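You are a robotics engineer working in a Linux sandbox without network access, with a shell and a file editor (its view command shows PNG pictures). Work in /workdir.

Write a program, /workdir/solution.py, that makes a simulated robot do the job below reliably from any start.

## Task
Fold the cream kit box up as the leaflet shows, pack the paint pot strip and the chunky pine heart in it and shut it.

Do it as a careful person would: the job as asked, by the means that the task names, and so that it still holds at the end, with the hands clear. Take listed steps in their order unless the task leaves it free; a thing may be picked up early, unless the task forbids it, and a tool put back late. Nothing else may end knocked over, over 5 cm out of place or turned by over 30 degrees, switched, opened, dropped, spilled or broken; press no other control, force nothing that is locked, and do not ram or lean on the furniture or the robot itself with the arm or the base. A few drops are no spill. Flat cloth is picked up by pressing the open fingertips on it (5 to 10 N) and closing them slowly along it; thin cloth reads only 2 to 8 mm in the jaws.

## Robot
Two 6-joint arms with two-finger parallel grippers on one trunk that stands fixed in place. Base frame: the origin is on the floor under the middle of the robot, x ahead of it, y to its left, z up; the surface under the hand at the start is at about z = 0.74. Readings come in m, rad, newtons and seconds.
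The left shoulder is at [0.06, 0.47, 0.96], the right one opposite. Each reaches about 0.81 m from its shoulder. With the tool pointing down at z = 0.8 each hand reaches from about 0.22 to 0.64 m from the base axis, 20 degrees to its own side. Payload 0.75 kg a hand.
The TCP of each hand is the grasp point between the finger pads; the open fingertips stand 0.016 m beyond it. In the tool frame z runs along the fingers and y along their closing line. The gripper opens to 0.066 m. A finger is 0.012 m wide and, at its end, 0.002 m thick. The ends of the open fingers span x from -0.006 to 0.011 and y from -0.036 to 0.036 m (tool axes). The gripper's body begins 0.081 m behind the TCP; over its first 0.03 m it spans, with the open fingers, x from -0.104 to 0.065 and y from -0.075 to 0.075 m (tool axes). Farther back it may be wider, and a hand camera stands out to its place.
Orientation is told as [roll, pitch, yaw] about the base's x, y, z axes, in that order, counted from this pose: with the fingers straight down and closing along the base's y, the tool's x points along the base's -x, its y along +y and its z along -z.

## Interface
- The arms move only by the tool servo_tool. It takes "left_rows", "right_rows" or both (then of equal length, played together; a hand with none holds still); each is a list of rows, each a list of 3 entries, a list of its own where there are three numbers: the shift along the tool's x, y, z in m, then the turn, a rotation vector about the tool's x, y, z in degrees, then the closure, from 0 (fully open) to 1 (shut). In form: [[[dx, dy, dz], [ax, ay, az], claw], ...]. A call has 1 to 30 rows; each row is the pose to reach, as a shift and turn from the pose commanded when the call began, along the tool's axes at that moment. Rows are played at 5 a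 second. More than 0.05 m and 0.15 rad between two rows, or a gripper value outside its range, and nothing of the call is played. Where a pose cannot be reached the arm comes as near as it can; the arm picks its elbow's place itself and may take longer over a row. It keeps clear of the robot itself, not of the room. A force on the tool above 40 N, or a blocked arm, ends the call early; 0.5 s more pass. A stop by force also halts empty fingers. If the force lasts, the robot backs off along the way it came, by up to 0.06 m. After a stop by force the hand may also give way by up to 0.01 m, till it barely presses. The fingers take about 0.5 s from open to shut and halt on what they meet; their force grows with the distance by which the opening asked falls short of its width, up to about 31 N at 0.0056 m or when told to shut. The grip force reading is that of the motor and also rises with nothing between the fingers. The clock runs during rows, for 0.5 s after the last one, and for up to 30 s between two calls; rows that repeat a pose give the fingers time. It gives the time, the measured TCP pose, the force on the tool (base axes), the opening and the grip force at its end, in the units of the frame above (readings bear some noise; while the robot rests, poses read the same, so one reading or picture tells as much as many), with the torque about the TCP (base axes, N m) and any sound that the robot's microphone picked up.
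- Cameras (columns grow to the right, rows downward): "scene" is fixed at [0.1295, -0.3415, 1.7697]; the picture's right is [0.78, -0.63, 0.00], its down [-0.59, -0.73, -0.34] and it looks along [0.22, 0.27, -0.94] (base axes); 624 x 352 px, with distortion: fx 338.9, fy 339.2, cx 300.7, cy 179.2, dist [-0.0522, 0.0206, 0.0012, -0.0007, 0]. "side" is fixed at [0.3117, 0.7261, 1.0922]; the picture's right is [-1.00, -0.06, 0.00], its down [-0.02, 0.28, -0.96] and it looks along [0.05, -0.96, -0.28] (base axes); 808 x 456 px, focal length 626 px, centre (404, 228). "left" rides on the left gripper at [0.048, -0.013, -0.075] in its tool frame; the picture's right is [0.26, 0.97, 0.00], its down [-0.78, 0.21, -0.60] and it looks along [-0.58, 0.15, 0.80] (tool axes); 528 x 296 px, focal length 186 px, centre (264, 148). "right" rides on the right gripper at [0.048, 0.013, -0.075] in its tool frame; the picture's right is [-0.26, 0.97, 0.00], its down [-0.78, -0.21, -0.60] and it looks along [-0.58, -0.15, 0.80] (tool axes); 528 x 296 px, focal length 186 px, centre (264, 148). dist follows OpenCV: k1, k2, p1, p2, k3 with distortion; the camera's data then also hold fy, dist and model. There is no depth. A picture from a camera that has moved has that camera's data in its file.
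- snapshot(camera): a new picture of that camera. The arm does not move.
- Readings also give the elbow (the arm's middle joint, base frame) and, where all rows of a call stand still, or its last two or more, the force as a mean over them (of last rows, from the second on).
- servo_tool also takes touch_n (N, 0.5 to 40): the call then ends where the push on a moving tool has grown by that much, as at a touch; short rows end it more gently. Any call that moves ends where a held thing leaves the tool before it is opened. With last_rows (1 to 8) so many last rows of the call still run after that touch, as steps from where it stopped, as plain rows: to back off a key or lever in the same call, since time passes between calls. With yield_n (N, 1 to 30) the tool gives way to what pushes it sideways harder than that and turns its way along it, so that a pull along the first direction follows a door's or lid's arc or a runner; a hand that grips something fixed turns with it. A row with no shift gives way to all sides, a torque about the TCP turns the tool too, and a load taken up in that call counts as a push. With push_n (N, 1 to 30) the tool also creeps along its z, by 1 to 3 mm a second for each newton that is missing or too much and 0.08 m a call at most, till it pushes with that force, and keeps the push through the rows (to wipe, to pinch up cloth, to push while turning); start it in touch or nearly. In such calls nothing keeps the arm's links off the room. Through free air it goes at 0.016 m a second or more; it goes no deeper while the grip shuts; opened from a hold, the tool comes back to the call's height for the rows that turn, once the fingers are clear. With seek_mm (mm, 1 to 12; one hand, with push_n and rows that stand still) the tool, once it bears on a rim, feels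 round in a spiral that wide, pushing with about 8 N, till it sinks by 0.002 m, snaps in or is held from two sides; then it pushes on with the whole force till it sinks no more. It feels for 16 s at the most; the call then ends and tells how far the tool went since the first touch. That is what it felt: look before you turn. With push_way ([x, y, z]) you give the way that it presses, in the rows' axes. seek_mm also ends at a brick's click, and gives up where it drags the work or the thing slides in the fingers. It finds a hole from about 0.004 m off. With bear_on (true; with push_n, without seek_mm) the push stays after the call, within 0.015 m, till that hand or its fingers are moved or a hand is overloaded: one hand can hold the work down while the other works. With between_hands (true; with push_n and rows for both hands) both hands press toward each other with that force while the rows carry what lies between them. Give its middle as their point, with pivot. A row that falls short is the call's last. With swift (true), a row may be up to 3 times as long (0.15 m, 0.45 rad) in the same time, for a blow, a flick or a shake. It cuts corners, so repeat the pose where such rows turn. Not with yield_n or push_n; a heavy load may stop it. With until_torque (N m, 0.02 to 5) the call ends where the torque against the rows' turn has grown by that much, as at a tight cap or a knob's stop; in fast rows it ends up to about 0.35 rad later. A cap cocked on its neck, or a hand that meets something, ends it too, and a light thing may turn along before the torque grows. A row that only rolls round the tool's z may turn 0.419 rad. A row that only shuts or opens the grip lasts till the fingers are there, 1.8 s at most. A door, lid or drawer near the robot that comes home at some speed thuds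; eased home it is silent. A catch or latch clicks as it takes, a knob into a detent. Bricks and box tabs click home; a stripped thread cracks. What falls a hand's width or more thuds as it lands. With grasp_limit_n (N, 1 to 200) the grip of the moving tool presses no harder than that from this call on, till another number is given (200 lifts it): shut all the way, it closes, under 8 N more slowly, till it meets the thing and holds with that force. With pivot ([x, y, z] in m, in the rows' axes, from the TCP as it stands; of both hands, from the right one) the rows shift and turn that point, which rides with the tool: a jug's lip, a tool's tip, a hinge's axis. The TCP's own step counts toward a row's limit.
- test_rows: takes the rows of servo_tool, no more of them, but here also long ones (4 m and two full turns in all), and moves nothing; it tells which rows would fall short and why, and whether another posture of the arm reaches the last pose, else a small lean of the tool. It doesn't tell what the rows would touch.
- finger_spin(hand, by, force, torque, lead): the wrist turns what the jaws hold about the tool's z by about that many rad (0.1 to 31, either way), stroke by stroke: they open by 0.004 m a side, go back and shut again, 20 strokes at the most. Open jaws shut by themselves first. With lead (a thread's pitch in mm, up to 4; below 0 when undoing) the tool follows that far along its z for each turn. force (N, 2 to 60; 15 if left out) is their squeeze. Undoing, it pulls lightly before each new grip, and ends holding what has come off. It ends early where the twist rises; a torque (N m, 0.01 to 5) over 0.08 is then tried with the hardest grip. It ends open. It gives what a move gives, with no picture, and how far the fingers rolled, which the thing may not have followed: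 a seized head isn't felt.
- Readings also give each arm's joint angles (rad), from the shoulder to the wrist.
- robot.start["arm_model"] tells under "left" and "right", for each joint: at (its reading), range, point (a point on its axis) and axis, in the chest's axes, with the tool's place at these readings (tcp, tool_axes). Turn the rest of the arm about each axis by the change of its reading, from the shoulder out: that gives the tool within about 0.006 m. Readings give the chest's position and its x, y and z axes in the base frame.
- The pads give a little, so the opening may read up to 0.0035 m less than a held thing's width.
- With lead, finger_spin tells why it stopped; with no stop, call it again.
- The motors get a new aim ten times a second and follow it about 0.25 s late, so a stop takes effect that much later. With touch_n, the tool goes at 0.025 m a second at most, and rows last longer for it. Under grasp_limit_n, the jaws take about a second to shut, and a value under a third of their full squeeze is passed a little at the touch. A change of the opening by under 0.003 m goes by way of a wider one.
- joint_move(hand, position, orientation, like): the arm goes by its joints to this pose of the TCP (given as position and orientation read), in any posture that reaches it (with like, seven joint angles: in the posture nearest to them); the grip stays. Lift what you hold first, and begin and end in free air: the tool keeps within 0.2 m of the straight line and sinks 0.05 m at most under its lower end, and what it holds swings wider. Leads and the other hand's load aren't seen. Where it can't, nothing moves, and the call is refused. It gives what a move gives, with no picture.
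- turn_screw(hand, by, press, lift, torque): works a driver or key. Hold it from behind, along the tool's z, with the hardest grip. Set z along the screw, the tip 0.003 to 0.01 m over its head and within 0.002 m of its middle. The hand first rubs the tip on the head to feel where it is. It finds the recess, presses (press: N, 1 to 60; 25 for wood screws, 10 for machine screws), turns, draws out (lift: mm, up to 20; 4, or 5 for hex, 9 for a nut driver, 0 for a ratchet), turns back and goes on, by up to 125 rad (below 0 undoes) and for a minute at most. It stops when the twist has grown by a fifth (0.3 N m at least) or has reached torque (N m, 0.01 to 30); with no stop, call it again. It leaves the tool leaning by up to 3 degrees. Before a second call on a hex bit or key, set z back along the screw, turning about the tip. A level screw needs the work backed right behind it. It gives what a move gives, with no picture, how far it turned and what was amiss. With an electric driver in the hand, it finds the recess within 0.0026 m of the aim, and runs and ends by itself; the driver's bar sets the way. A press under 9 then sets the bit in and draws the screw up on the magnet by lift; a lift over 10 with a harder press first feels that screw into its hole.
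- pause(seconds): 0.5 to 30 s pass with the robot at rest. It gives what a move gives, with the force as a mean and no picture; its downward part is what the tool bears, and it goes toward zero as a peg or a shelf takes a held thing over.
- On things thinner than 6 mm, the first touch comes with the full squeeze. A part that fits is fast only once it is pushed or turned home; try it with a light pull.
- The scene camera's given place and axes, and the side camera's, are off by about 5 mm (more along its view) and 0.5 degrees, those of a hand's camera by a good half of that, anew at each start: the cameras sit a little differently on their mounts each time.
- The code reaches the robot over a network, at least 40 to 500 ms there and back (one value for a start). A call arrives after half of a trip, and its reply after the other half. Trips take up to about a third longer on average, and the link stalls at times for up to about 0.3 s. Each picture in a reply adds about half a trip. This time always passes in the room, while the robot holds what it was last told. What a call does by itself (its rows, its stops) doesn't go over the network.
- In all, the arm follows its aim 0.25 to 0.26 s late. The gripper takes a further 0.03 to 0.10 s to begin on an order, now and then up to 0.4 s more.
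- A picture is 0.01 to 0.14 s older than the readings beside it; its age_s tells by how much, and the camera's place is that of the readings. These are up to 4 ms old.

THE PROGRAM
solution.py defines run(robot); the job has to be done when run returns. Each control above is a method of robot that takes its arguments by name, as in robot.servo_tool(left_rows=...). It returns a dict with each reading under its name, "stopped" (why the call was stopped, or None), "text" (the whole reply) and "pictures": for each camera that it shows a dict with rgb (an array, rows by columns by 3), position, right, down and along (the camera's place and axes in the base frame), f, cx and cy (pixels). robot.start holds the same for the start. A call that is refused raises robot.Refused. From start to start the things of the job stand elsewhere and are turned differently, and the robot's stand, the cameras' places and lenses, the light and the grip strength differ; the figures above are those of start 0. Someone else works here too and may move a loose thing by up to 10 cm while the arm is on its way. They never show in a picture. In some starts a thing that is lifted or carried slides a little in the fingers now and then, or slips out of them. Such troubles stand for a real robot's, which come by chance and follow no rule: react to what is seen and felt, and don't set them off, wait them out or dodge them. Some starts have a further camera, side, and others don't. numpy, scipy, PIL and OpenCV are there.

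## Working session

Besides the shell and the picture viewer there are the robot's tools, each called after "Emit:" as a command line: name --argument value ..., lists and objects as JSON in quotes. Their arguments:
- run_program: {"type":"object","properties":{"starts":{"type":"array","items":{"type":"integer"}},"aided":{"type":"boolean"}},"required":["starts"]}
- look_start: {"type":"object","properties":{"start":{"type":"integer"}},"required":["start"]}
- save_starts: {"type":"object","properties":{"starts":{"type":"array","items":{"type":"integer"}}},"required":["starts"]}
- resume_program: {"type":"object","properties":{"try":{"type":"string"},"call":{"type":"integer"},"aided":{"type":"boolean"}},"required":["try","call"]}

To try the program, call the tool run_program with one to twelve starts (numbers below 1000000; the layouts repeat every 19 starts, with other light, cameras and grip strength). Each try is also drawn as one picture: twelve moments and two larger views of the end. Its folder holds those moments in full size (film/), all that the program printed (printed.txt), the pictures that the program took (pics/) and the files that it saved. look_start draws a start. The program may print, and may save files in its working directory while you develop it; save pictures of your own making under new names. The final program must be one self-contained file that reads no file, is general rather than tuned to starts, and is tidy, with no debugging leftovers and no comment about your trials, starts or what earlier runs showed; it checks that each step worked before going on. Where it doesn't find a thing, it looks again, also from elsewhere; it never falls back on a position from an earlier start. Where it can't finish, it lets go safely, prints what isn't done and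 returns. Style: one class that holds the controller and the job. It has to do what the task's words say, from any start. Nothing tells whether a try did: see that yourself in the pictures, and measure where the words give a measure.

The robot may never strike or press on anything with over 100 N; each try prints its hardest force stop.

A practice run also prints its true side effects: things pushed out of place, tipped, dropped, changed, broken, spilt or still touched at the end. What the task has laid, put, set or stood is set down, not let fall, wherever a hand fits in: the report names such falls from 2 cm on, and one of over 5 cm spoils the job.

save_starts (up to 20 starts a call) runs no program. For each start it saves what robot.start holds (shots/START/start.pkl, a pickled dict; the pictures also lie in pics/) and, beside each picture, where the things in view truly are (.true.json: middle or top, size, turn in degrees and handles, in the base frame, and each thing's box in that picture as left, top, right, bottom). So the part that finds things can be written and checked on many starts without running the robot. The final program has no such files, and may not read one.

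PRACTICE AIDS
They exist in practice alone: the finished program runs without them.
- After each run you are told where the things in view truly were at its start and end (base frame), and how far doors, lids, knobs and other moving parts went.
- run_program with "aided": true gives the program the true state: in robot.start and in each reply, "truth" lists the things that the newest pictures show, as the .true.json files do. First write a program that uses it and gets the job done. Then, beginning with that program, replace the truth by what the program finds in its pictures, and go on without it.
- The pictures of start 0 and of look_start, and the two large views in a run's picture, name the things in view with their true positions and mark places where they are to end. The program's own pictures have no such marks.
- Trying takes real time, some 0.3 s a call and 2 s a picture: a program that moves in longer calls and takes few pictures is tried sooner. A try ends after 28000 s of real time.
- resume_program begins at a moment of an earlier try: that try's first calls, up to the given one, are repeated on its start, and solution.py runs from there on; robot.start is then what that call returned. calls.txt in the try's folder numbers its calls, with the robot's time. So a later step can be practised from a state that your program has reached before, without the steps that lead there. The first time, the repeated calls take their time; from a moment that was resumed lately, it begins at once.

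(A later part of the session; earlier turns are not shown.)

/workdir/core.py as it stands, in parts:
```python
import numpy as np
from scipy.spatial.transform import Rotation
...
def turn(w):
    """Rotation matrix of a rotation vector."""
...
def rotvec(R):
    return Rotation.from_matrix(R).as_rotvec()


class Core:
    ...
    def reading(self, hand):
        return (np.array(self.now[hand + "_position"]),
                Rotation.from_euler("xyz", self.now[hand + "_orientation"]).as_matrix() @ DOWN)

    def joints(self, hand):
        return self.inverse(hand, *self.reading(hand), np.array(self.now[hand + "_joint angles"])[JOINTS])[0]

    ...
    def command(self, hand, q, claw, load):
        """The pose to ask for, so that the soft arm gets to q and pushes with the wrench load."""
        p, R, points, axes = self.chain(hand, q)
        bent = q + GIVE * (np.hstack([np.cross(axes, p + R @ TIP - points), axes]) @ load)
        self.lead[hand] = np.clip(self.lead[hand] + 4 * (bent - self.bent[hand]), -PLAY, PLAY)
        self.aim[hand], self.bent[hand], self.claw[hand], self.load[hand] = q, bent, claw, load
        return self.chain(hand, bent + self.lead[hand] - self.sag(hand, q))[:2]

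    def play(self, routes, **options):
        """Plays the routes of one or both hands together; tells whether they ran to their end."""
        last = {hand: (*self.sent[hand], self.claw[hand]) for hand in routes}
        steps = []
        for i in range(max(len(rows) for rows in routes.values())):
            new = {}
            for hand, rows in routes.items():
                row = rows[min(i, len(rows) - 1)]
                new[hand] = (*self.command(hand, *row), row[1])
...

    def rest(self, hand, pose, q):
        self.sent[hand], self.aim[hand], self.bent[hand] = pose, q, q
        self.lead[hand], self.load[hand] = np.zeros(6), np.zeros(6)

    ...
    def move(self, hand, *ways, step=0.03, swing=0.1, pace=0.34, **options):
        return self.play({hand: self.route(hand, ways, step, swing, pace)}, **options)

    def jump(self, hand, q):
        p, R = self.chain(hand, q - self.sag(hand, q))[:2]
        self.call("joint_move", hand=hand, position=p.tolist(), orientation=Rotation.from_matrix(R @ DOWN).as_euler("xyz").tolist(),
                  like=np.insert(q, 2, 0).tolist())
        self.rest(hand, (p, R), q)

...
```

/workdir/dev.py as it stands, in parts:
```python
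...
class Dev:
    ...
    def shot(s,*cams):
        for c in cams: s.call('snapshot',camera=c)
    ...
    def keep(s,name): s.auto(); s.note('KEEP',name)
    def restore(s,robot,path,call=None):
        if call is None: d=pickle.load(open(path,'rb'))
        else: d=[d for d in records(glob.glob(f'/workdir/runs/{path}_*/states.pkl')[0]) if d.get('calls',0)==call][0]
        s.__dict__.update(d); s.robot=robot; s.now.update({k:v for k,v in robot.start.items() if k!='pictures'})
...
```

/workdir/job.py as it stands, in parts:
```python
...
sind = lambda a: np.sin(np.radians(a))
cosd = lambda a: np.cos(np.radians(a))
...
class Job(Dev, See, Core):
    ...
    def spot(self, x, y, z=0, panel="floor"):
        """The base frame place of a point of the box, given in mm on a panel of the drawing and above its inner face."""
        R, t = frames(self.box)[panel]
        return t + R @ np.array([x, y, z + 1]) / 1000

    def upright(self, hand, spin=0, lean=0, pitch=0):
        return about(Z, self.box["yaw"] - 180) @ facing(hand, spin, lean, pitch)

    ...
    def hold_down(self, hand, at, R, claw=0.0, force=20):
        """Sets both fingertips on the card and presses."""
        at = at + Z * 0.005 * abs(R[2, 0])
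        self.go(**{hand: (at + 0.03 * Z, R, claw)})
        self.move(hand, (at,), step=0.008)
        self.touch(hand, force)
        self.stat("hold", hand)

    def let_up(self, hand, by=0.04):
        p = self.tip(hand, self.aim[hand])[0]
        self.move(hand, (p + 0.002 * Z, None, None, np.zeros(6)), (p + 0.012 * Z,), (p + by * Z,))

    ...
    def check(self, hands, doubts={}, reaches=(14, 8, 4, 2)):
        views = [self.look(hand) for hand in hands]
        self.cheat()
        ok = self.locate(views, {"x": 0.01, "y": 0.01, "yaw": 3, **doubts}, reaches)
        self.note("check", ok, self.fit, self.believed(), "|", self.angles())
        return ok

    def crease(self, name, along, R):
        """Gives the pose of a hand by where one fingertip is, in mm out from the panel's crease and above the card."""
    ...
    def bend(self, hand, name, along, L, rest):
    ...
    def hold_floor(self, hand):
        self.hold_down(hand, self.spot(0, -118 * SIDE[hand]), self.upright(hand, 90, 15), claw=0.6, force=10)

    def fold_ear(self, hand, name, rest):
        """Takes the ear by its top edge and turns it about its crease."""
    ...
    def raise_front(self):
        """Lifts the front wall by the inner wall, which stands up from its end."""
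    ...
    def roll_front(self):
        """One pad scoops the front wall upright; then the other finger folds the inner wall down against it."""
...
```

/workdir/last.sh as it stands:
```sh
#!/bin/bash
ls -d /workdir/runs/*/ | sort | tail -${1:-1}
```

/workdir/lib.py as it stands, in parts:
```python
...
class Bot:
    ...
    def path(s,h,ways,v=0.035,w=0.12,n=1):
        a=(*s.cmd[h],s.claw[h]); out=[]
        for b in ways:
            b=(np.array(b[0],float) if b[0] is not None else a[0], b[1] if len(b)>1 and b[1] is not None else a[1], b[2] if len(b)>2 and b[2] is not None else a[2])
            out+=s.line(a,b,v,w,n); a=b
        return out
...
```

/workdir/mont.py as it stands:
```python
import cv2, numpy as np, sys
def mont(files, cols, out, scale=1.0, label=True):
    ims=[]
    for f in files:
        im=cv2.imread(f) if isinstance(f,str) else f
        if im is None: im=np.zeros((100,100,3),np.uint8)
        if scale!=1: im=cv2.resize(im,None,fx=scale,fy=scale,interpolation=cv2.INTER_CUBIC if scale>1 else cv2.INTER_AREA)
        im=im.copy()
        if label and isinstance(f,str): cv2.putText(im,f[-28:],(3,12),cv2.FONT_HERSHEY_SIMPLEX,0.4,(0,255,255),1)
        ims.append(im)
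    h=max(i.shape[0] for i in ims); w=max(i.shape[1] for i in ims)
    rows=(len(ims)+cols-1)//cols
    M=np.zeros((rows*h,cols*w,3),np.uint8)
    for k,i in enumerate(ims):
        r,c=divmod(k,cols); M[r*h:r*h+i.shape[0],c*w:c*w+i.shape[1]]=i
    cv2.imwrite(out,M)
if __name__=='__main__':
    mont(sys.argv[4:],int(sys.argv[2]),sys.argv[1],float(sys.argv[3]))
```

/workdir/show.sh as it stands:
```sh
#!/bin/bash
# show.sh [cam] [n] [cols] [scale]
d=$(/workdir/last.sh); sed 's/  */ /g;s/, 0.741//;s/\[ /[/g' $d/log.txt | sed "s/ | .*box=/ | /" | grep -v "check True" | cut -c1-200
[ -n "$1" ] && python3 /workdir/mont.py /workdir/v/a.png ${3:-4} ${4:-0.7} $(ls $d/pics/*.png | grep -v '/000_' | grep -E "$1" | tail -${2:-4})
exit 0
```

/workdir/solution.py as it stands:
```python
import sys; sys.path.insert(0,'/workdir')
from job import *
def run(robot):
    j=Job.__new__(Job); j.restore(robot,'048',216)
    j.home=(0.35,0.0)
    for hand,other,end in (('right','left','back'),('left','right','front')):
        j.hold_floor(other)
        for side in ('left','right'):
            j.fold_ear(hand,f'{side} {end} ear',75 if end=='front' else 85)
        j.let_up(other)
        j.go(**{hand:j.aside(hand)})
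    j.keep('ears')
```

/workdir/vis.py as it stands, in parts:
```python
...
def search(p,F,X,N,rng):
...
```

Emit:
resume_program --try "runs/048_start10" --call 216 --aided true

```text
start 10: the program ran to its end; ended at 516 s after 50 calls; force stops 0; side effects: none; picture: runs/049_start10/film.png
truly, at the start (base frame, m): cream kit box middle [0.382, -0.011, 0.741], turned -172.0 degrees; paint pot strip middle [0.355, 0.302, 0.752], turned -99.0 degrees; cream kit box inside top [0.382, -0.012, 0.742], turned -172.0 degrees; chunky pine heart middle [0.459, 0.251, 0.75], turned 147.0 degrees; cream kit box right side middle [0.28, -0.025, 0.741], turned to -0.0 degrees (shut 90.0, open 0.0); cream kit box back wall middle [0.396, -0.117, 0.741], turned to -0.0 degrees (shut 90.0, open 0.0); cream kit box right back ear middle [0.295, -0.13, 0.741], turned to 0.0 degrees (shut 90.0, open 0.0); cream kit box front wall middle [0.367, 0.095, 0.741], turned to -0.0 degrees (shut 90.0, open 0.0); cream kit box inner wall middle [0.359, 0.152, 0.741], turned to -0.0 degrees (shut 90.0, open 0.0); cream kit box right front ear middle [0.266, 0.081, 0.741], turned to -0.0 degrees (shut 90.0, open 0.0); cream kit box left side middle [0.484, 0.003, 0.741], turned to -0.0 degrees (shut 90.0, open 0.0); cream kit box wall top middle [0.363, 0.124, 0.741], turned to -0.0 degrees (shut 90.0, open 0.0); cream kit box left back ear middle [0.498, -0.102, 0.741], turned to 0.0 degrees (shut 90.0, open 0.0); cream kit box left front ear middle [0.469, 0.109, 0.741], turned to -0.0 degrees (shut 90.0, open 0.0); cream kit box lid middle [0.41, -0.218, 0.741], turned to 0.0 degrees (shut 90.0, open 0.0); blue sock middle [0.549, 0.345, 0.744], its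 own corners (two of the hem, then the upper outer ends) [[0.408, 0.382, 0.745], [0.541, 0.279, 0.745], [0.701, 0.352, 0.746], [0.674, 0.402, 0.747]], the middle of its top edge [0.521, 0.35, 0.741], 100% lying open
truly, at the end (base frame, m): cream kit box middle [0.341, 0.003, 0.741], turned 178.0 degrees; paint pot strip middle [0.355, 0.302, 0.752], turned -99.0 degrees; cream kit box inside top [0.341, 0.002, 0.743], turned 178.0 degrees; chunky pine heart middle [0.459, 0.251, 0.75], turned 147.0 degrees; cream kit box back wall middle [0.338, -0.104, 0.741], turned to -0.0 degrees (shut 90.0, open 0.0); cream kit box left back ear middle [0.39, -0.08, 0.771], turned to 81.7 degrees (shut 90.0, open 0.0); cream kit box right back ear middle [0.288, -0.077, 0.77], turned to 81.4 degrees (shut 90.0, open 0.0); cream kit box lid middle [0.335, -0.206, 0.741], turned to 0.0 degrees (shut 90.0, open 0.0); cream kit box left lid wing middle [0.427, -0.213, 0.741], turned to 0.2 degrees (shut 90.0, open 0.0); cream kit box right lid wing middle [0.242, -0.207, 0.741], turned to 0.2 degrees (shut 90.0, open 0.0); cream kit box left side middle [0.421, 0.0, 0.767], turned to 83.3 degrees (shut 90.0, open 0.0); cream kit box right side middle [0.263, 0.006, 0.768], turned to 84.9 degrees (shut 90.0, open 0.0); cream kit box lid flap middle [0.331, -0.304, 0.741], turned to 0.0 degrees (shut 90.0, open 0.0); cream kit box left front ear middle [0.396, 0.088, 0.77], turned to 72.4 degrees (shut 90.0, open 0.0); cream kit box right front ear middle [0.293, 0.091, 0.77], turned to 72.3 degrees (shut 90.0, open 0.0); cream kit box front wall middle [0.345, 0.11, 0.741], turned to 0.0 degrees (shut 90.0, open 0.0)
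truly, parts that move: cream kit box right side turns from 90 (shut) to 0 (open) degrees: -0 at the start, -0 to 150 on the way, 84.9 at the end; cream kit box back wall turns from 90 (shut) to 0 (open) degrees: -0 at the start, -1.8 to 1 on the way, -0 at the end; cream kit box right back ear turns from 90 (shut) to 0 (open) degrees: 0 at the start, -24.9 to 155.1 on the way, 81.4 at the end; cream kit box front wall turns from 90 (shut) to 0 (open) degrees: -0 at the start, -0.1 to 0.9 on the way, 0 at the end; cream kit box inner wall turns from 90 (shut) to 0 (open) degrees: -0 at the start, -0.1 to -0 on the way, -0 at the end; cream kit box right front ear turns from 90 (shut) to 0 (open) degrees: -0 at the start, -24.8 to 138 on the way, 72.3 at the end; cream kit box left side turns from 90 (shut) to 0 (open) degrees: -0 at the start, -0 to 144.5 on the way, 83.3 at the end; cream kit box wall top turns from 90 (shut) to 0 (open) degrees: -0 at the start, -0.1 to 1.7 on the way, 1.1 at the end
```

```bash
cd /workdir; ./show.sh 'left|right' 12 4 0.7
```

```text
[220 404] hold l tip [2.9 -118. 3. ] lag [2.9 -0. -0.1] F [4. -4. 22.] op 26.1 0.1 Rs=85 Ls=82 Rf=-9 Lf=-1 Rb=-10 Lb=-1 ridge=1 box=342,3,178
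[224 412] grip r tip [-79. 113.3 37.2] lag [1.1 0.3 -2.6] F [1. 2. 2.] op 1.4 33.2 Rs=85 Ls=85 Rf=-9 Lf=-1 Rb=-10 ridge=1 box=342,3,178
[226 417] ear r tip [-64.3 45.1 39.5] lag [0.8 -0.5 -1.7] F [6. 6. 0.] op 1.4 32.8 Rs=85 Ls=85 Rf=-9 Lf=-1 Rb=-10 Lb=156 ridge=1 back=-1 box=342,3,178
[229 423] left Rs=85 Ls=83 Rf=-9 Lf=-1 Rb=-10 Lb=82 ridge=1 box=342,3,178
[233 433] grip r tip [84.1 109.7 34.4] lag [-0.3 3.1 -5. ] F [1. -0. 3.] op 1.2 33.3 Rs=85 Ls=83 Rf=-9 Lf=-1 Rb=-9 Lb=82 ridge=1 box=342,3,178
[236 441] ear r tip [66.2 45.8 39.9] lag [-1.4 -5.2 -1. ] F [-1. -6. -3.] op 1.5 33.0 Rs=82 Ls=83 Rf=-9 Lf=-1 Rb=155 Lb=82 ridge=2 back=-1 box=342,2,178 tilt=1
[239 447] left Rs=84 Ls=83 Rf=-9 Lf=-1 Rb=82 Lb=82 ridge=2 box=341,2,178
[245 460] hold r tip [1.9 118.8 3.4] lag [1.9 0.8 -0. ] F [1. 1. 20.] op 26.8 0.0 Rs=84 Rf=-9 Lf=-1 Rb=81 Lb=82 ridge=1 box=341,3,178
[249 471] grip l tip [-79.2 -114.8 34.3] lag [0.9 -1.8 -5.5] F [-0. -1. 2.] op 1.1 33.3 Rs=84 Ls=85 Lf=-1 Rb=81 Lb=82 ridge=1 box=341,3,178
[251 476] ear l tip [-55.3 -51.7 38.8] lag [1.3 -0.6 -3. ] F [5. -6. 0.] op 1.1 32.7 Rs=84 Ls=84 Lf=138 Rb=81 Lb=82 ridge=1 back=1 box=341,3,178 tilt=1
[254 483] left Rs=84 Ls=83 Lf=72 Rb=81 Lb=82 ridge=1 box=341,3,178
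[258 492] grip l tip [86.2 -115.8 34.5] lag [0.9 -3.3 -4.9] F [-0. -1. 3.] op 1.4 32.5 Rs=84 Rf=-10 Lf=72 Rb=81 Lb=82 ridge=1 box=341,3,178
[260 497] ear l tip [56.4 -51.5 40.1] lag [-0.2 -0.5 -1.8] F [0. -1. -1.] op 1.4 32.7 Rs=84 Rf=138 Lf=72 Rb=81 Lb=82 ridge=1 back=1 box=341,3,178 tilt=1
[263 504] left Rs=85 Ls=83 Rf=72 Lf=72 Rb=81 Lb=82 ridge=1 box=341,3,178
[266 516] KEEP ears
```

```bash
cd /workdir; cat runs/044_start10/solution.py; cat runs/045_start10/solution.py; sed 's/  */ /g' runs/045_start10/log.txt | cut -c1-220 | tail -14
```

```text
import sys; sys.path.insert(0,'/workdir')
from job import *
def run(robot):
    j=Job.__new__(Job); j.restore(robot,'/workdir/runs/041_start10/state_roll.pkl'); j.calls=271
    j.box=list(records('/workdir/runs/043_start10/pics.pkl'))[-1]['box']
    for h in HANDS: j.jump(h,j.joints(h))
    j.hold_down("right", j.spot(0, 50), j.upright("right", 0, 15), claw=0.6, force=12)
    assert j.check(['left'])
    j.raise_front()
    j.roll_front()
import sys; sys.path.insert(0,'/workdir')
from job import *
def run(robot):
    j=Job.__new__(Job); j.restore(robot,'044',284)
    j.roll_front()
    j.keep('tray')
[287 544] upright in [-43. 91.8] out [ 4. 45.6] tilt -44.5 F [6. 1.] 65.9 0.6 Rs=66 Ls=71 Rf=98 Lf=94 Rb=83 Lb=84 front=85 inner=71 box=393,-15,182
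[289 547] clamp in [-29.8 72.7] out [ 2.2 44.9] tilt -41.0 F [1. 2.] 42.4 1.0 Rs=67 Ls=71 Rf=100 Lf=96 Rb=83 Lb=84 front=87 inner=69 box=393,-15,182
[291 549] clamp in [-38.7 66.6] out [-3.3 42.6] tilt -34.1 F [1. 6.] 42.7 2.5 Rs=70 Ls=74 Rf=113 Lf=108 Rb=83 Lb=84 front=94 inner=71 box=393,-15,182
[293 551] clamp in [-42.3 63.2] out [-5.4 41.7] tilt -30.2 F [ 7. 18.] 42.7 8.1 Rs=72 Ls=75 Rf=120 Lf=114 Rb=83 Lb=84 front=96 ridge=4 inner=70 box=393,-15,182
[295 553] clamp in [-40.5 58.3] out [-9.8 47.3] tilt -19.7 F [ 6. 20.] 32.6 6.4 Rs=76 Ls=76 Rf=130 Lf=130 Rb=83 Lb=84 front=101 ridge=3 inner=73 box=393,-15,182
[297 556] clamp in [-34. 56.8] out [-12.6 53.2] tilt -9.5 F [ 5. 24.] 21.7 13.0 Rs=77 Ls=77 Rf=136 Lf=136 Rb=83 Lb=84 front=102 ridge=2 inner=76 box=393,-15,182
[299 558] clamp in [-26.9 56.5] out [-17.4 57.1] tilt 3.3 F [-1. 23.] 9.5 2.7 Rs=77 Ls=77 Rf=139 Lf=139 Rb=83 Lb=84 front=103 ridge=3 inner=74 box=393,-15,182
[302 560] free in [-18.6 87.7] out [14.9 87.9] tilt 0.4 F [-0. -2.] 33.5 0.0 Rs=72 Ls=71 Rf=82 Lf=82 Rb=83 Lb=84 front=59 ridge=2 inner=76 box=393,-15,182
[302 560] KEEP tray
```

```bash
cd /workdir; cat > solution.py <<'E'
import sys; sys.path.insert(0,'/workdir')
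from job import *
def run(robot):
    j=Job.__new__(Job); j.restore(robot,'049',266)
    j.home=(j.box['x'],j.box['y'])
    j.hold_floor('right')
    j.bend('left','inner',0,52.1,76)
    assert j.box['inner']>60
    j.keep('inner')
    j.raise_front()
    j.roll_front()
    j.keep('tray')
E
```

```text
(no output)
```

Emit:
resume_program --try "runs/049_start10" --call 266 --aided true

```text
start 10: the program ran to its end; ended at 648 s after 74 calls; force stops 0; side effects: kit box roll is still touched; kit box back is still touched; picture: runs/050_start10/film.png
truly, at the start (base frame, m): cream kit box middle [0.382, -0.011, 0.741], turned -172.0 degrees; paint pot strip middle [0.355, 0.302, 0.752], turned -99.0 degrees; cream kit box inside top [0.382, -0.012, 0.742], turned -172.0 degrees; chunky pine heart middle [0.459, 0.251, 0.75], turned 147.0 degrees; cream kit box right side middle [0.28, -0.025, 0.741], turned to -0.0 degrees (shut 90.0, open 0.0); cream kit box back wall middle [0.396, -0.117, 0.741], turned to -0.0 degrees (shut 90.0, open 0.0); cream kit box right back ear middle [0.295, -0.13, 0.741], turned to 0.0 degrees (shut 90.0, open 0.0); cream kit box front wall middle [0.367, 0.095, 0.741], turned to -0.0 degrees (shut 90.0, open 0.0); cream kit box inner wall middle [0.359, 0.152, 0.741], turned to -0.0 degrees (shut 90.0, open 0.0); cream kit box right front ear middle [0.266, 0.081, 0.741], turned to -0.0 degrees (shut 90.0, open 0.0); cream kit box left side middle [0.484, 0.003, 0.741], turned to -0.0 degrees (shut 90.0, open 0.0); cream kit box wall top middle [0.363, 0.124, 0.741], turned to -0.0 degrees (shut 90.0, open 0.0); cream kit box left back ear middle [0.498, -0.102, 0.741], turned to 0.0 degrees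 (shut 90.0, open 0.0); cream kit box left front ear middle [0.469, 0.109, 0.741], turned to -0.0 degrees (shut 90.0, open 0.0); cream kit box lid middle [0.41, -0.218, 0.741], turned to 0.0 degrees (shut 90.0, open 0.0); blue sock middle [0.549, 0.345, 0.744], its own corners (two of the hem, then the upper outer ends) [[0.408, 0.382, 0.745], [0.541, 0.279, 0.745], [0.701, 0.352, 0.746], [0.674, 0.402, 0.747]], the middle of its top edge [0.521, 0.35, 0.741], 100% lying open
truly, at the end (base frame, m): cream kit box middle [0.344, 0.001, 0.766], turned 178.0 degrees; paint pot strip middle [0.355, 0.302, 0.752], turned -99.0 degrees; cream kit box inside top [0.344, -0.001, 0.767], turned 178.0 degrees; chunky pine heart middle [0.459, 0.251, 0.75], turned 147.0 degrees; cream kit box inner wall middle [0.347, 0.077, 0.865], turned to 52.0 degrees (shut 90.0, open 0.0); cream kit box wall top middle [0.348, 0.092, 0.841], turned to -0.5 degrees (shut 90.0, open 0.0); cream kit box back wall middle [0.34, -0.103, 0.743], turned to 12.1 degrees (shut 90.0, open 0.0); cream kit box front wall middle [0.347, 0.085, 0.813], turned to 60.1 degrees (shut 90.0, open 0.0); cream kit box left front ear middle [0.403, 0.07, 0.821], turned to 78.7 degrees (shut 90.0, open 0.0); cream kit box left back ear middle [0.397, -0.09, 0.776], turned to 81.1 degrees (shut 90.0, open 0.0); cream kit box right back ear middle [0.284, -0.085, 0.776], turned to 80.7 degrees (shut 90.0, open 0.0); cream kit box right front ear middle [0.291, 0.074, 0.82], turned to 79.2 degrees (shut 90.0, open 0.0); cream kit box lid middle [0.335, -0.206, 0.741], turned to 3.5 degrees (shut 90.0, open 0.0); cream kit box left lid wing middle [0.428, -0.213, 0.741], turned to 0.2 degrees (shut 90.0, open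 0.0); cream kit box right lid wing middle [0.243, -0.205, 0.741], turned to 0.3 degrees (shut 90.0, open 0.0); cream kit box left side middle [0.428, -0.01, 0.79], turned to 73.0 degrees (shut 90.0, open 0.0)
truly, parts that move: cream kit box right side turns from 90 (shut) to 0 (open) degrees: -0 at the start, -0 to 85 on the way, 74 at the end; cream kit box back wall turns from 90 (shut) to 0 (open) degrees: -0 at the start, -1.8 to 13.8 on the way, 12.1 at the end; cream kit box right back ear turns from 90 (shut) to 0 (open) degrees: 0 at the start, -9.5 to 155.1 on the way, 80.7 at the end; cream kit box front wall turns from 90 (shut) to 0 (open) degrees: -0 at the start, -0.2 to 89.8 on the way, 60.1 at the end; cream kit box inner wall turns from 90 (shut) to 0 (open) degrees: -0 at the start, -0 to 133.6 on the way, 52 at the end; cream kit box right front ear turns from 90 (shut) to 0 (open) degrees: -0 at the start, -9.9 to 138 on the way, 79.2 at the end; cream kit box left side turns from 90 (shut) to 0 (open) degrees: -0 at the start, -0 to 85 on the way, 73 at the end; cream kit box wall top turns from 90 (shut) to 0 (open) degrees: -0 at the start, -3.8 to 14.8 on the way, -0.5 at the end
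```

```bash
cd /workdir; ./show.sh 'left|right' 8 4 0.7 | sed 's/Rb=8. Lb=8.//' | grep -vE " down in | shut in "
```

```text
[270 522] hold r tip [0.9 118.9 3.3] lag [0.9 0.9 -0. ] F [4. 4. 20.] op 26.8 0.1 Rs=85 Ls=83 Rf=72 Lf=72  box=342,3,178
[276 535] up in [-3.1 0.3] out [40.1 32.3] tilt 36.5 F [8. 24.] 53.8 1.1 Ls=84 Rf=72 Lf=102  ridge=15 inner=28 box=342,3,178
[278 539] left Rs=85 Rf=72 Lf=72  ridge=1 inner=8 lid=1 box=342,3,178
[284 551] up in [-7.3 0.6] out [37.1 33.1] tilt 36.1 F [7. 23.] 55.0 5.2 Rs=85 Rf=72 Lf=105  ridge=10 inner=42 lid=1 box=342,3,178
[286 556] left Rs=85 Rf=72 Lf=72  ridge=1 inner=17 lid=1 box=342,3,178
[292 567] up in [-10.5 0.5] out [32. 31.6] tilt 36.1 F [6. 23.] 52.6 4.8 Rs=85 Rf=72 Lf=72  ridge=7 inner=57 lid=1 box=342,3,178
[294 571] left Rs=85 Rf=72 Lf=72  ridge=1 inner=26 lid=1 box=342,4,178
[300 582] up in [-5.5 1.1] out [10.6 12.6] tilt 35.5 F [-1. 12.] 19.8 0.0 Rs=85 Rf=72 Lf=72  ridge=10 inner=97 lid=1 box=342,4,178
[302 587] left Rs=84 Rf=69 Lf=72  inner=50 lid=1 box=342,4,178
[307 596] swept 139 24 in [-32.7 0.1] out [-11. 9.9] tilt 24.4 F [8. 20.] 23.8 0.1 Ls=78 Rf=72 Lf=73  ridge=11 inner=132 lid=1 box=342,4,178
[309 600] left Rs=84 Rf=72 Lf=72  ridge=1 inner=70 lid=1 box=342,4,178
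[314 609] swept 139 34 in [-46.6 -0.1] out [-16.9 13.3] tilt 24.3 F [8. 20.] 32.6 0.1 Ls=78 Rf=73 Lf=74  ridge=10 inner=134 lid=1 box=342,4,178
[316 613] left Rs=84 Rf=72 Lf=72  ridge=1 inner=74 lid=1 box=342,4,178
[316 613] KEEP inner
[318 618] gripped in [58.5 33. ] out [60. 33.] tilt 0.2 F [2. 1.] 1.5 33.0 Rs=84 Rf=72 Lf=72  front=1 ridge=4 inner=85 lid=1 box=342,4,178
[320 621] raised in [17.3 85.1] out [18.7 85.5] tilt 17.1 F [8. 1.] 1.5 32.9 Ls=74 Rf=80 Lf=79  front=59 inner=48 back=2 lid=1 box=344,3,178 tilt=2
[322 624] raised in [3.2 103.3] out [68.8 103.5] tilt 0.2 F [-4. -2.] 65.6 0.1 Ls=74 Rf=72 Lf=72  front=26 ridge=1 inner=74 lid=1 box=344,3,178
[325 630] upright in [-40.5 90. ] out [6.5 43.8] tilt -44.5 F [5. 0.] 65.9 1.0 Ls=74 Rf=72 Lf=73  front=35 ridge=1 inner=74 back=13 lid=1 box=344,1,178 tilt=13
[327 632] clamp in [-28.7 70.7] out [3.5 42.8] tilt -40.9 F [3. 0.] 42.6 1.8 Ls=74 Rf=72 Lf=72  front=30 ridge=1 inner=76 back=14 lid=1 box=344,1,178 tilt=14
[329 634] clamp in [-32. 57.] out [3.4 34. ] tilt -33.0 F [3. 2.] 42.2 0.6 Rs=75 Ls=74 Rf=72 Lf=72  front=39 ridge=1 inner=75 back=11 lid=1 box=344,2,178 tilt=11
[331 637] clamp in [-32. 44.9] out [3.4 26. ] tilt -28.1 F [4. 0.] 40.1 0.3 Rs=75 Ls=74 Rf=72 Lf=72  front=42 ridge=1 inner=74 back=10 lid=1 box=344,2,178 tilt=10
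[333 639] clamp in [-25.6 32. ] out [4.6 23. ] tilt -16.7 F [3. 2.] 31.5 2.9 Rs=74 Ls=73 Rf=75 Lf=75  front=51 inner=70 back=10 lid=1 box=344,2,178 tilt=10
[335 641] clamp in [-18.7 26.4] out [9.3 23.6] tilt -5.6 F [7. 1.] 28.1 31.1 Rs=74 Ls=73 Rf=78 Lf=78  front=58 ridge=1 inner=69 back=10 lid=1 box=344,2,178 tilt=10
[336 644] REPLY stopped in row 4 (left h the held thing left the tool; the commanded pose is now the measured one
[337 644] clamp in [-3.4 22.6] out [5.4 23.9] tilt 8.0 F [2. 0.] 8.9 1.0 Rs=74 Ls=73 Rf=90 Lf=90  front=90 ridge=-4 inner=25 back=1 box=344,4,178 tilt=1
[340 647] free in [-24. 97.4] out [9.8 96.8] tilt -1.1 F [1. -3.] 33.8 0.1 Ls=73 Rf=79 Lf=79  front=60 inner=52 back=12 lid=4 box=344,1,178 tilt=16
[340 647] KEEP tray
```

```bash
cd /workdir
cat > solution.py <<'E'
import sys; sys.path.insert(0,'/workdir')
from job import *
def run(robot):
    j=Job.__new__(Job); j.restore(robot,'050',316)
    for side in ('left','right'):
        j.fold_ear('left',f'{side} front ear',88)
    j.let_up('right')
    j.hold_down("right", j.spot(0, 50), j.upright("right", 0, 15), claw=0.6, force=12)
    assert j.check(['left'])
    j.raise_front()
    j.roll_front()
    j.keep('tray')
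E
```

```text
(no output)
```

Emit:
resume_program --try "runs/050_start10" --call 316 --aided true

```text
start 10: the program ran to its end; ended at 704 s after 49 calls; force stops 0; side effects: none; picture: runs/051_start10/film.png
truly, at the start (base frame, m): cream kit box middle [0.382, -0.011, 0.741], turned -172.0 degrees; paint pot strip middle [0.355, 0.302, 0.752], turned -99.0 degrees; cream kit box inside top [0.382, -0.012, 0.742], turned -172.0 degrees; chunky pine heart middle [0.459, 0.251, 0.75], turned 147.0 degrees; cream kit box right side middle [0.28, -0.025, 0.741], turned to -0.0 degrees (shut 90.0, open 0.0); cream kit box back wall middle [0.396, -0.117, 0.741], turned to -0.0 degrees (shut 90.0, open 0.0); cream kit box right back ear middle [0.295, -0.13, 0.741], turned to 0.0 degrees (shut 90.0, open 0.0); cream kit box front wall middle [0.367, 0.095, 0.741], turned to -0.0 degrees (shut 90.0, open 0.0); cream kit box inner wall middle [0.359, 0.152, 0.741], turned to -0.0 degrees (shut 90.0, open 0.0); cream kit box right front ear middle [0.266, 0.081, 0.741], turned to -0.0 degrees (shut 90.0, open 0.0); cream kit box left side middle [0.484, 0.003, 0.741], turned to -0.0 degrees (shut 90.0, open 0.0); cream kit box wall top middle [0.363, 0.124, 0.741], turned to -0.0 degrees (shut 90.0, open 0.0); cream kit box left back ear middle [0.498, -0.102, 0.741], turned to 0.0 degrees (shut 90.0, open 0.0); cream kit box left front ear middle [0.469, 0.109, 0.741], turned to -0.0 degrees (shut 90.0, open 0.0); cream kit box lid middle [0.41, -0.218, 0.741], turned to 0.0 degrees (shut 90.0, open 0.0); blue sock middle [0.549, 0.345, 0.744], its own corners (two of the hem, then the upper outer ends) [[0.408, 0.382, 0.745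], [0.541, 0.279, 0.745], [0.701, 0.352, 0.746], [0.674, 0.402, 0.747]], the middle of its top edge [0.521, 0.35, 0.741], 100% lying open
truly, at the end (base frame, m): cream kit box middle [0.349, 0.004, 0.741], turned 178.0 degrees; paint pot strip middle [0.355, 0.302, 0.752], turned -99.0 degrees; cream kit box inside top [0.349, 0.003, 0.742], turned 178.0 degrees; chunky pine heart middle [0.459, 0.251, 0.75], turned 147.0 degrees; cream kit box back wall middle [0.346, -0.103, 0.741], turned to 0.0 degrees (shut 90.0, open 0.0); cream kit box inner wall middle [0.353, 0.102, 0.805], turned to 74.8 degrees (shut 90.0, open 0.0); cream kit box right back ear middle [0.297, -0.076, 0.769], turned to 81.0 degrees (shut 90.0, open 0.0); cream kit box left back ear middle [0.398, -0.079, 0.77], turned to 81.4 degrees (shut 90.0, open 0.0); cream kit box wall top middle [0.353, 0.12, 0.785], turned to 11.9 degrees (shut 90.0, open 0.0); cream kit box front wall middle [0.353, 0.102, 0.762], turned to 50.7 degrees (shut 90.0, open 0.0); cream kit box right side middle [0.272, 0.007, 0.768], turned to 86.3 degrees (shut 90.0, open 0.0); cream kit box left side middle [0.429, 0.002, 0.767], turned to 83.4 degrees (shut 90.0, open 0.0); cream kit box left front ear middle [0.402, 0.083, 0.771], turned to 83.9 degrees (shut 90.0, open 0.0); cream kit box right front ear middle [0.303, 0.086, 0.769], turned to 84.6 degrees (shut 90.0, open 0.0); cream kit box lid middle [0.342, -0.205, 0.741], turned to -0.0 degrees (shut 90.0, open 0.0); cream kit box left lid wing middle [0.435, -0.212, 0.741], turned to 0.2 degrees (shut 90.0, open 0.0)
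truly, parts that move: cream kit box right side turns from 90 (shut) to 0 (open) degrees: -0 at the start, -0 to 86.3 on the way, 86.3 at the end; cream kit box back wall turns from 90 (shut) to 0 (open) degrees: -0 at the start, -1.9 to 1 on the way, 0 at the end; cream kit box right back ear turns from 90 (shut) to 0 (open) degrees: 0 at the start, 0 to 81.4 on the way, 81 at the end; cream kit box front wall turns from 90 (shut) to 0 (open) degrees: -0 at the start, -0.2 to 89.9 on the way, 50.7 at the end; cream kit box inner wall turns from 90 (shut) to 0 (open) degrees: -0 at the start, -0 to 133.6 on the way, 74.8 at the end; cream kit box right front ear turns from 90 (shut) to 0 (open) degrees: -0 at the start, -0 to 155.3 on the way, 84.6 at the end; cream kit box left side turns from 90 (shut) to 0 (open) degrees: -0 at the start, -0 to 86 on the way, 83.4 at the end; cream kit box wall top turns from 90 (shut) to 0 (open) degrees: -0 at the start, -0.4 to 27.4 on the way, 11.9 at the end
```

```bash
cd /workdir; ./show.sh 'left|right' 8 4 0.7 | sed 's/Rb=8. Lb=8.//' | grep -vE " down in | shut in "
```

```text
[320 625] grip l tip [-52.3 -90.4 36.7] lag [-0.5 -3.9 -5.6] F [1. -5. 1.] op 1.1 33.2 Ls=79 Rf=72 Lf=73  ridge=1 inner=74 box=343,4,178
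[322 630] ear l tip [-65.2 -49.2 35.2] lag [4.7 0.9 -5.5] F [6. -4. -2.] op 1.1 32.9 Ls=82 Rf=72 Lf=156  ridge=1 inner=74 back=-2 lid=3 box=340,5,179
[325 636] left Ls=82 Rf=72 Lf=84  ridge=1 inner=74 lid=1 box=343,4,178
[330 649] grip l tip [51.7 -89.2 38.8] lag [-0.1 -2.6 -3.5] F [0. 0. 5.] op 1.1 33.2 Rs=84 Rf=71 Lf=84  ridge=1 inner=74 lid=1 box=343,4,178
[332 654] ear l tip [68.4 -52.3 37.9] lag [-1.6 -2.3 -2.8] F [-0. 0. 2.] op 1.2 32.7 Rs=84 Rf=155 Lf=84  ridge=1 inner=74 lid=1 box=343,4,178
[335 661] left Rs=84 Rf=84 Lf=84  ridge=1 inner=74 lid=1 box=343,4,178
[340 671] hold r tip [1.3 49.6 5.8] lag [1.2 -0.4 -0.1] F [1. 0. 23.] op 25.9 0.0 Rs=84 Ls=82 Rf=84 Lf=84  ridge=1 inner=74 box=344,6,178
[343 676] gripped in [58.2 32.2] out [59.7 32.2] tilt 0.1 F [2. 0.] 1.5 32.6 Rs=84 Ls=82 Rf=84 Lf=84  ridge=4 inner=85 box=344,6,178
[345 678] raised in [16.2 82.9] out [17.6 83.4] tilt 17.0 F [6. -1.] 1.5 32.9 Rs=84 Ls=82 Rf=85 Lf=84  front=63 inner=44 back=1 box=344,6,178 tilt=1
[347 681] raised in [2.8 101.9] out [68.9 102.1] tilt 0.1 F [-4. -1.] 66.1 0.1 Rs=84 Ls=82 Rf=84 Lf=84  front=29 ridge=1 inner=71 box=344,6,178
[350 688] upright in [-42.3 89.5] out [4.7 43. ] tilt -44.7 F [5. 1.] 66.1 0.1 Rs=83 Ls=81 Rf=89 Lf=89  front=86 ridge=1 inner=71 box=344,6,178
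[352 690] clamp in [-29.2 70.6] out [3.2 42.4] tilt -40.9 F [4. 2.] 43.0 0.6 Rs=83 Ls=81 Rf=89 Lf=89  front=87 ridge=1 inner=73 box=344,6,178
[354 692] clamp in [-32.2 57.5] out [3.6 34.1] tilt -33.2 F [4. 2.] 42.7 0.2 Rs=83 Ls=81 Rf=89 Lf=89  front=86 ridge=3 inner=92 box=344,6,178
[355 695] REPLY stopped in row 3 (left h the held thing left the tool; the commanded pose is now the measured one
[356 695] clamp in [-34.6 47.8] out [3.3 27.5] tilt -28.2 F [-0. 2.] 43.0 0.1 Rs=83 Ls=83 Rf=89 Lf=89  front=89 ridge=4 inner=106 box=345,6,178
[357 696] REPLY stopped in row 1 (left h the held thing left the tool; the commanded pose is now the measured one
[358 696] clamp in [-33.8 47.7] out [1.8 28.8] tilt -28.0 F [-1. 1.] 40.3 0.7 Rs=83 Ls=83 Rf=89 Lf=89  front=88 ridge=4 inner=104 box=345,6,178
[360 699] clamp in [-24.1 42. ] out [-4.3 39.3] tilt -7.7 F [3. 8.] 20.0 10.9 Rs=85 Ls=85 Rf=90 Lf=90  front=90 ridge=13 inner=119 box=347,0,179
[362 701] clamp in [-17. 39.4] out [-1.1 40.7] tilt 4.7 F [1. 4.] 16.0 28.6 Rs=86 Ls=86 Rf=90 Lf=90  front=90 ridge=27 inner=122 box=351,3,178
[365 703] free in [-22.3 96.6] out [11.6 96.2] tilt -0.7 F [0. -3.] 34.0 0.0 Rs=86 Ls=83 Rf=85 Lf=84  front=51 ridge=12 inner=75 box=349,4,178
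[365 703] KEEP tray
```

```bash
cd /workdir
python3 - <<'E'
s=open('core.py').read()
a=s.index('    def play(self'); b=s.index('    def rest(self')
s=s[:a]+'''    def play(self, routes, slips=False, **options):
        """Plays the routes of one or both hands together; tells whether they ran to their end."""
        claws = {hand: self.claw[hand] for hand in routes}
        steps = [{hand: (*self.command(hand, *rows[min(i, len(rows) - 1)]), rows[min(i, len(rows) - 1)][1]) for hand, rows in routes.items()}
                 for i in range(max(len(rows) for rows in routes.values()))]
        while steps:
            last, sent = {hand: (*self.sent[hand], claws[hand]) for hand in routes}, []
            while steps and len(sent) < 30:
                spins = {h: rotvec(last[h][1].T @ steps[0][h][1]) for h in routes}
                parts = int(max(max(np.linalg.norm(steps[0][h][0] - last[h][0]) / 0.049, np.linalg.norm(spins[h]) / 0.148) for h in routes)) + 1
                last = steps.pop(0) if parts == 1 else {h: (p + (steps[0][h][0] - p) / parts, R @ turn(spins[h] / parts), claw + (steps[0][h][2] - claw) / parts)
                                                        for h, (p, R, claw) in last.items()}
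                sent.append(last)
            call = {}
            for hand in routes:
                p0, R0 = self.sent[hand]
                call[hand + "_rows"] = [[(R0.T @ (p - p0)).tolist(), np.degrees(rotvec(R0.T @ R)).tolist(), float(np.clip(claw, 0, 1))]
                                        for p, R, claw in [step[hand] for step in sent]]
                self.sent[hand], claws[hand] = last[hand][:2], last[hand][2]
            reply = self.call("servo_tool", **call, **options)
            if any("out of reach" in key for key in reply):
                for hand in routes:
                    self.jump(hand, self.joints(hand))
                return False
            if reply["stopped"]:
                row = re.search(r"stopped in row (\\d+)", reply["text"])
                if slips and row and "held thing" in reply["text"]:
                    steps = sent[int(row[1]) - 1:] + steps
                    for hand in routes:
                        self.sent[hand], claws[hand] = self.reading(hand), steps[0][hand][2]
                    continue
                for hand in routes:
                    self.rest(hand, self.reading(hand), self.joints(hand))
                return False
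        return True

'''+s[b:]
s=s.replace('import numpy as np','import re\nimport numpy as np',1)
open('core.py','w').write(s)
E
cat > solution.py <<'E'
import sys; sys.path.insert(0,'/workdir')
from job import *
def run(robot):
    j=Job.__new__(Job); j.restore(robot,'051',350)
    j.crease("front", 0, j.upright("left"))
    pose = j.crease("front", 0, j.upright("left"))
    def tips(low,u,z,out=1): return pose(1, out, low, np.hypot(u + out, z - low), -np.degrees(np.arctan2(z - low, u + out)))
    j.move("left",*[tips(*a) for a in ((46, 31, 74), (36, 34, 59), (28, 36, 47), (22, 36, 33), (20,34,24))],pace=0.1,step=0.008,slips=True); j.st('down','left')
    for u in (28,22,16,10,4):
        j.move("left",tips(20,u,20),pace=0.1,step=0.008,slips=True); j.st(f'clamp {u}','left')
    j.shot('left')
    j.call('pause',seconds=4); j.st('wait','left')
    j.move("left",pose(1,1,20,34),pace=0.1,slips=True); j.st('open','left')
    for u in (22,10,4):
        j.move("left",tips(20,u,20),pace=0.1,step=0.008,slips=True); j.st(f'clamp {u}','left')
    j.move("left",pose(1,1,20,4,0,20),slips=True); j.st('push','left')
    j.shot('left')
    j.move("left",pose(1,1,20,34),pace=0.1,slips=True); j.st('open','left')
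    j.move("left", pose(1, 12, 26, 34), pose(1, 12, 90, 34),slips=True); j.st('free','left')
    j.shot('left','scene')
    j.keep('tray')
E
```

```text
(no output)
```

Emit:
resume_program --try "runs/051_start10" --call 350 --aided true

```text
start 10: the program ran to its end; ended at 719 s after 19 calls; force stops 0; side effects: none; picture: runs/052_start10/film.png
truly, at the start (base frame, m): cream kit box middle [0.382, -0.011, 0.741], turned -172.0 degrees; paint pot strip middle [0.355, 0.302, 0.752], turned -99.0 degrees; cream kit box inside top [0.382, -0.012, 0.742], turned -172.0 degrees; chunky pine heart middle [0.459, 0.251, 0.75], turned 147.0 degrees; cream kit box right side middle [0.28, -0.025, 0.741], turned to -0.0 degrees (shut 90.0, open 0.0); cream kit box back wall middle [0.396, -0.117, 0.741], turned to -0.0 degrees (shut 90.0, open 0.0); cream kit box right back ear middle [0.295, -0.13, 0.741], turned to 0.0 degrees (shut 90.0, open 0.0); cream kit box front wall middle [0.367, 0.095, 0.741], turned to -0.0 degrees (shut 90.0, open 0.0); cream kit box inner wall middle [0.359, 0.152, 0.741], turned to -0.0 degrees (shut 90.0, open 0.0); cream kit box right front ear middle [0.266, 0.081, 0.741], turned to -0.0 degrees (shut 90.0, open 0.0); cream kit box left side middle [0.484, 0.003, 0.741], turned to -0.0 degrees (shut 90.0, open 0.0); cream kit box wall top middle [0.363, 0.124, 0.741], turned to -0.0 degrees (shut 90.0, open 0.0); cream kit box left back ear middle [0.498, -0.102, 0.741], turned to 0.0 degrees (shut 90.0, open 0.0); cream kit box left front ear middle [0.469, 0.109, 0.741], turned to -0.0 degrees (shut 90.0, open 0.0); cream kit box lid middle [0.41, -0.218, 0.741], turned to 0.0 degrees (shut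 90.0, open 0.0); blue sock middle [0.549, 0.345, 0.744], its own corners (two of the hem, then the upper outer ends) [[0.408, 0.382, 0.745], [0.541, 0.279, 0.745], [0.701, 0.352, 0.746], [0.674, 0.402, 0.747]], the middle of its top edge [0.521, 0.35, 0.741], 100% lying open
truly, at the end (base frame, m): cream kit box middle [0.347, 0.008, 0.741], turned 178.0 degrees; paint pot strip middle [0.355, 0.302, 0.752], turned -99.0 degrees; cream kit box inside top [0.347, 0.007, 0.743], turned 178.0 degrees; chunky pine heart middle [0.459, 0.251, 0.75], turned 147.0 degrees; cream kit box back wall middle [0.344, -0.099, 0.741], turned to -0.1 degrees (shut 90.0, open 0.0); cream kit box left back ear middle [0.396, -0.077, 0.77], turned to 78.9 degrees (shut 90.0, open 0.0); cream kit box right back ear middle [0.295, -0.073, 0.769], turned to 80.8 degrees (shut 90.0, open 0.0); cream kit box inner wall middle [0.351, 0.097, 0.798], turned to 75.0 degrees (shut 90.0, open 0.0); cream kit box wall top middle [0.351, 0.121, 0.786], turned to 31.6 degrees (shut 90.0, open 0.0); cream kit box left side middle [0.427, 0.005, 0.767], turned to 83.4 degrees (shut 90.0, open 0.0); cream kit box front wall middle [0.351, 0.105, 0.762], turned to 51.9 degrees (shut 90.0, open 0.0); cream kit box left front ear middle [0.401, 0.087, 0.771], turned to 84.0 degrees (shut 90.0, open 0.0); cream kit box right side middle [0.27, 0.011, 0.768], turned to 86.4 degrees (shut 90.0, open 0.0); cream kit box right front ear middle [0.302, 0.09, 0.769], turned to 84.8 degrees (shut 90.0, open 0.0); cream kit box lid middle [0.34, -0.201, 0.741], turned to 0.1 degrees (shut 90.0, open 0.0); cream kit box left lid wing middle [0.433, -0.208, 0.741], turned to 0.1 degrees (shut 90.0, open 0.0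)
truly, parts that move: cream kit box right side turns from 90 (shut) to 0 (open) degrees: -0 at the start, -0 to 88 on the way, 86.4 at the end; cream kit box back wall turns from 90 (shut) to 0 (open) degrees: -0 at the start, -1.9 to 2 on the way, -0.1 at the end; cream kit box right back ear turns from 90 (shut) to 0 (open) degrees: 0 at the start, 0 to 81.3 on the way, 80.8 at the end; cream kit box front wall turns from 90 (shut) to 0 (open) degrees: -0 at the start, -0 to 90.5 on the way, 51.9 at the end; cream kit box inner wall turns from 90 (shut) to 0 (open) degrees: -0 at the start, -0 to 126.1 on the way, 75 at the end; cream kit box right front ear turns from 90 (shut) to 0 (open) degrees: -0 at the start, -0 to 155.3 on the way, 84.8 at the end; cream kit box left side turns from 90 (shut) to 0 (open) degrees: -0 at the start, -0 to 87.9 on the way, 83.4 at the end; cream kit box wall top turns from 90 (shut) to 0 (open) degrees: -0 at the start, -0.4 to 57.8 on the way, 31.6 at the end
```

```bash
cd /workdir; ./show.sh 'left|right' 3 3 1 | sed 's/Rb=8. Lb=8.//' | grep -vE " shut in "
```

```text
[351 691] down in [-35.1 29.2] out [1. 24.7] tilt -7.1 F [5. 10.] 36.4 8.0 Rs=84 Ls=84 Rf=90 Lf=90  front=90 ridge=15 inner=115 box=344,6,178
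[352 693] clamp 28 in [-28.6 26.1] out [1.4 25.8] tilt -0.6 F [9. 12.] 30.0 5.3 Rs=85 Ls=85 Rf=90 Lf=90  front=90 ridge=23 inner=117 box=345,6,178
[353 695] clamp 22 in [-23.2 26.2] out [1.3 25.9] tilt -0.7 F [-3. 6.] 24.5 9.6 Rs=86 Ls=86 Rf=90 Lf=90  front=90 ridge=27 inner=119 box=345,6,178
[354 696] clamp 16 in [-17.9 25.8] out [1.1 25.6] tilt -0.6 F [-3. 5.] 19.0 9.7 Rs=87 Ls=86 Rf=90 Lf=90  front=90 ridge=35 inner=120 box=345,6,178
[355 698] clamp 10 in [-12.3 25.5] out [0.8 25.4] tilt -0.4 F [-4. 3.] 13.1 9.7 Rs=87 Ls=87 Rf=90 Lf=90  front=90 ridge=41 inner=125 box=345,6,178
[356 699] clamp 4 in [-7.6 24.7] out [0.8 24.7] tilt -0.5 F [-5. 2.] 8.4 19.7 Rs=88 Ls=87 Rf=90 Lf=90  front=90 ridge=49 inner=126 box=345,6,178
[358 704] wait in [-5.7 24.1] out [1.4 24.1] tilt -0.5 F [-4. -1.] 7.1 15.1 Rs=88 Ls=88 Rf=90 Lf=90  front=90 ridge=57 inner=123 box=345,6,178
[359 706] open in [-25.6 18.5] out [8.1 19.1] tilt 0.9 F [16. 6.] 33.7 0.5 Rs=88 Ls=88 Rf=90 Lf=90  front=89 ridge=41 inner=109 box=345,6,178
[360 708] clamp 22 in [-20.9 17.2] out [2. 17.2] tilt 0.1 F [-6. -2.] 22.9 0.8 Rs=88 Ls=88 Rf=90 Lf=90  front=89 ridge=41 inner=115 box=345,6,178
[361 710] REPLY stopped in row 3 (left h the held thing left the tool; the commanded pose is now the measured one
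[362 711] clamp 10 in [-11.2 22.1] out [0.4 22. ] tilt -0.3 F [-2. -3.] 11.6 2.7 Rs=88 Ls=88 Rf=90 Lf=90  front=90 ridge=50 inner=122 back=2 box=346,6,178 tilt=2
[363 712] clamp 4 in [-6.6 23.2] out [0.3 23.1] tilt -0.3 F [-8. -4.] 6.9 19.4 Rs=88 Ls=88 Rf=90 Lf=90  front=90 ridge=55 inner=124 back=2 box=346,6,178 tilt=2
[364 713] push in [-3.4 17.7] out [3.5 17.7] tilt 0.1 F [-2. 20.] 6.9 18.8 Rs=88 Ls=88 Rf=90 Lf=90 Rb=81 Lb=79 front=90 ridge=58 inner=122 box=344,8,178
[366 716] open in [-32.3 30.4] out [1.6 30. ] tilt -0.7 F [1. -3.] 33.9 0.2 Rs=88 Ls=87 Rf=89 Lf=89 Rb=81 Lb=79 front=87 ridge=37 inner=100 box=350,2,178
[367 718] free in [-23.4 97.3] out [10.7 97. ] tilt -0.6 F [-1. -3.] 34.1 0.1 Rs=86 Ls=83 Rf=85 Lf=84 Rb=81 Lb=79 front=52 ridge=32 inner=75 box=347,8,178
[369 718] KEEP tray
```

```bash
cd /workdir
cat > solution.py <<'E'
import sys; sys.path.insert(0,'/workdir')
from job import *
def run(robot):
    j=Job.__new__(Job); j.restore(robot,'052',358)
    pose = j.crease("front", 0, j.upright("left"))
    def rock(t,s,force=0,extra=0,shut=False):
        u,z=-7-s*sind(t),55-s*cosd(t)
        g=(1-u)/cosd(t)
        p,R,c,w=pose(-1,u-extra*cosd(t),z+extra*sind(t),g+extra,-t,force)
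        return p,R,1 if shut else c,w
    j.move("left",pose(1,1,24,20),pace=0.1,slips=True); j.st('open','left')
    j.move("left",pose(1,1,36,20),*[rock(t,13,0,8) for t in (15,30,40,50)],pace=0.1,step=0.008,slips=True); j.st('tilted','left')
    j.move("left",rock(50,13,0,0),pace=0.05,slips=True); j.st('touch','left')
    j.move("left",rock(50,13,15,-2),pace=0.05,slips=True); j.st('press','left')
    j.shot('left')
    j.move("left",rock(50,13,20,-4),pace=0.05,slips=True); j.st('press','left')
    for t in (40,30,20,10,0):
        j.move("left",rock(t,13+(50-t)/8,15,-4),swing=0.06,slips=True); j.st(f'rock {t}','left')
    j.shot('left')
    j.move("left",pose(1,1,34,34),pace=0.1,slips=True); j.st('open','left')
    j.move("left", pose(1, 12, 34, 34), pose(1, 12, 90, 34),slips=True); j.st('free','left')
    j.shot('left','scene')
    j.keep('tray')
E
```

```text
(no output)
```

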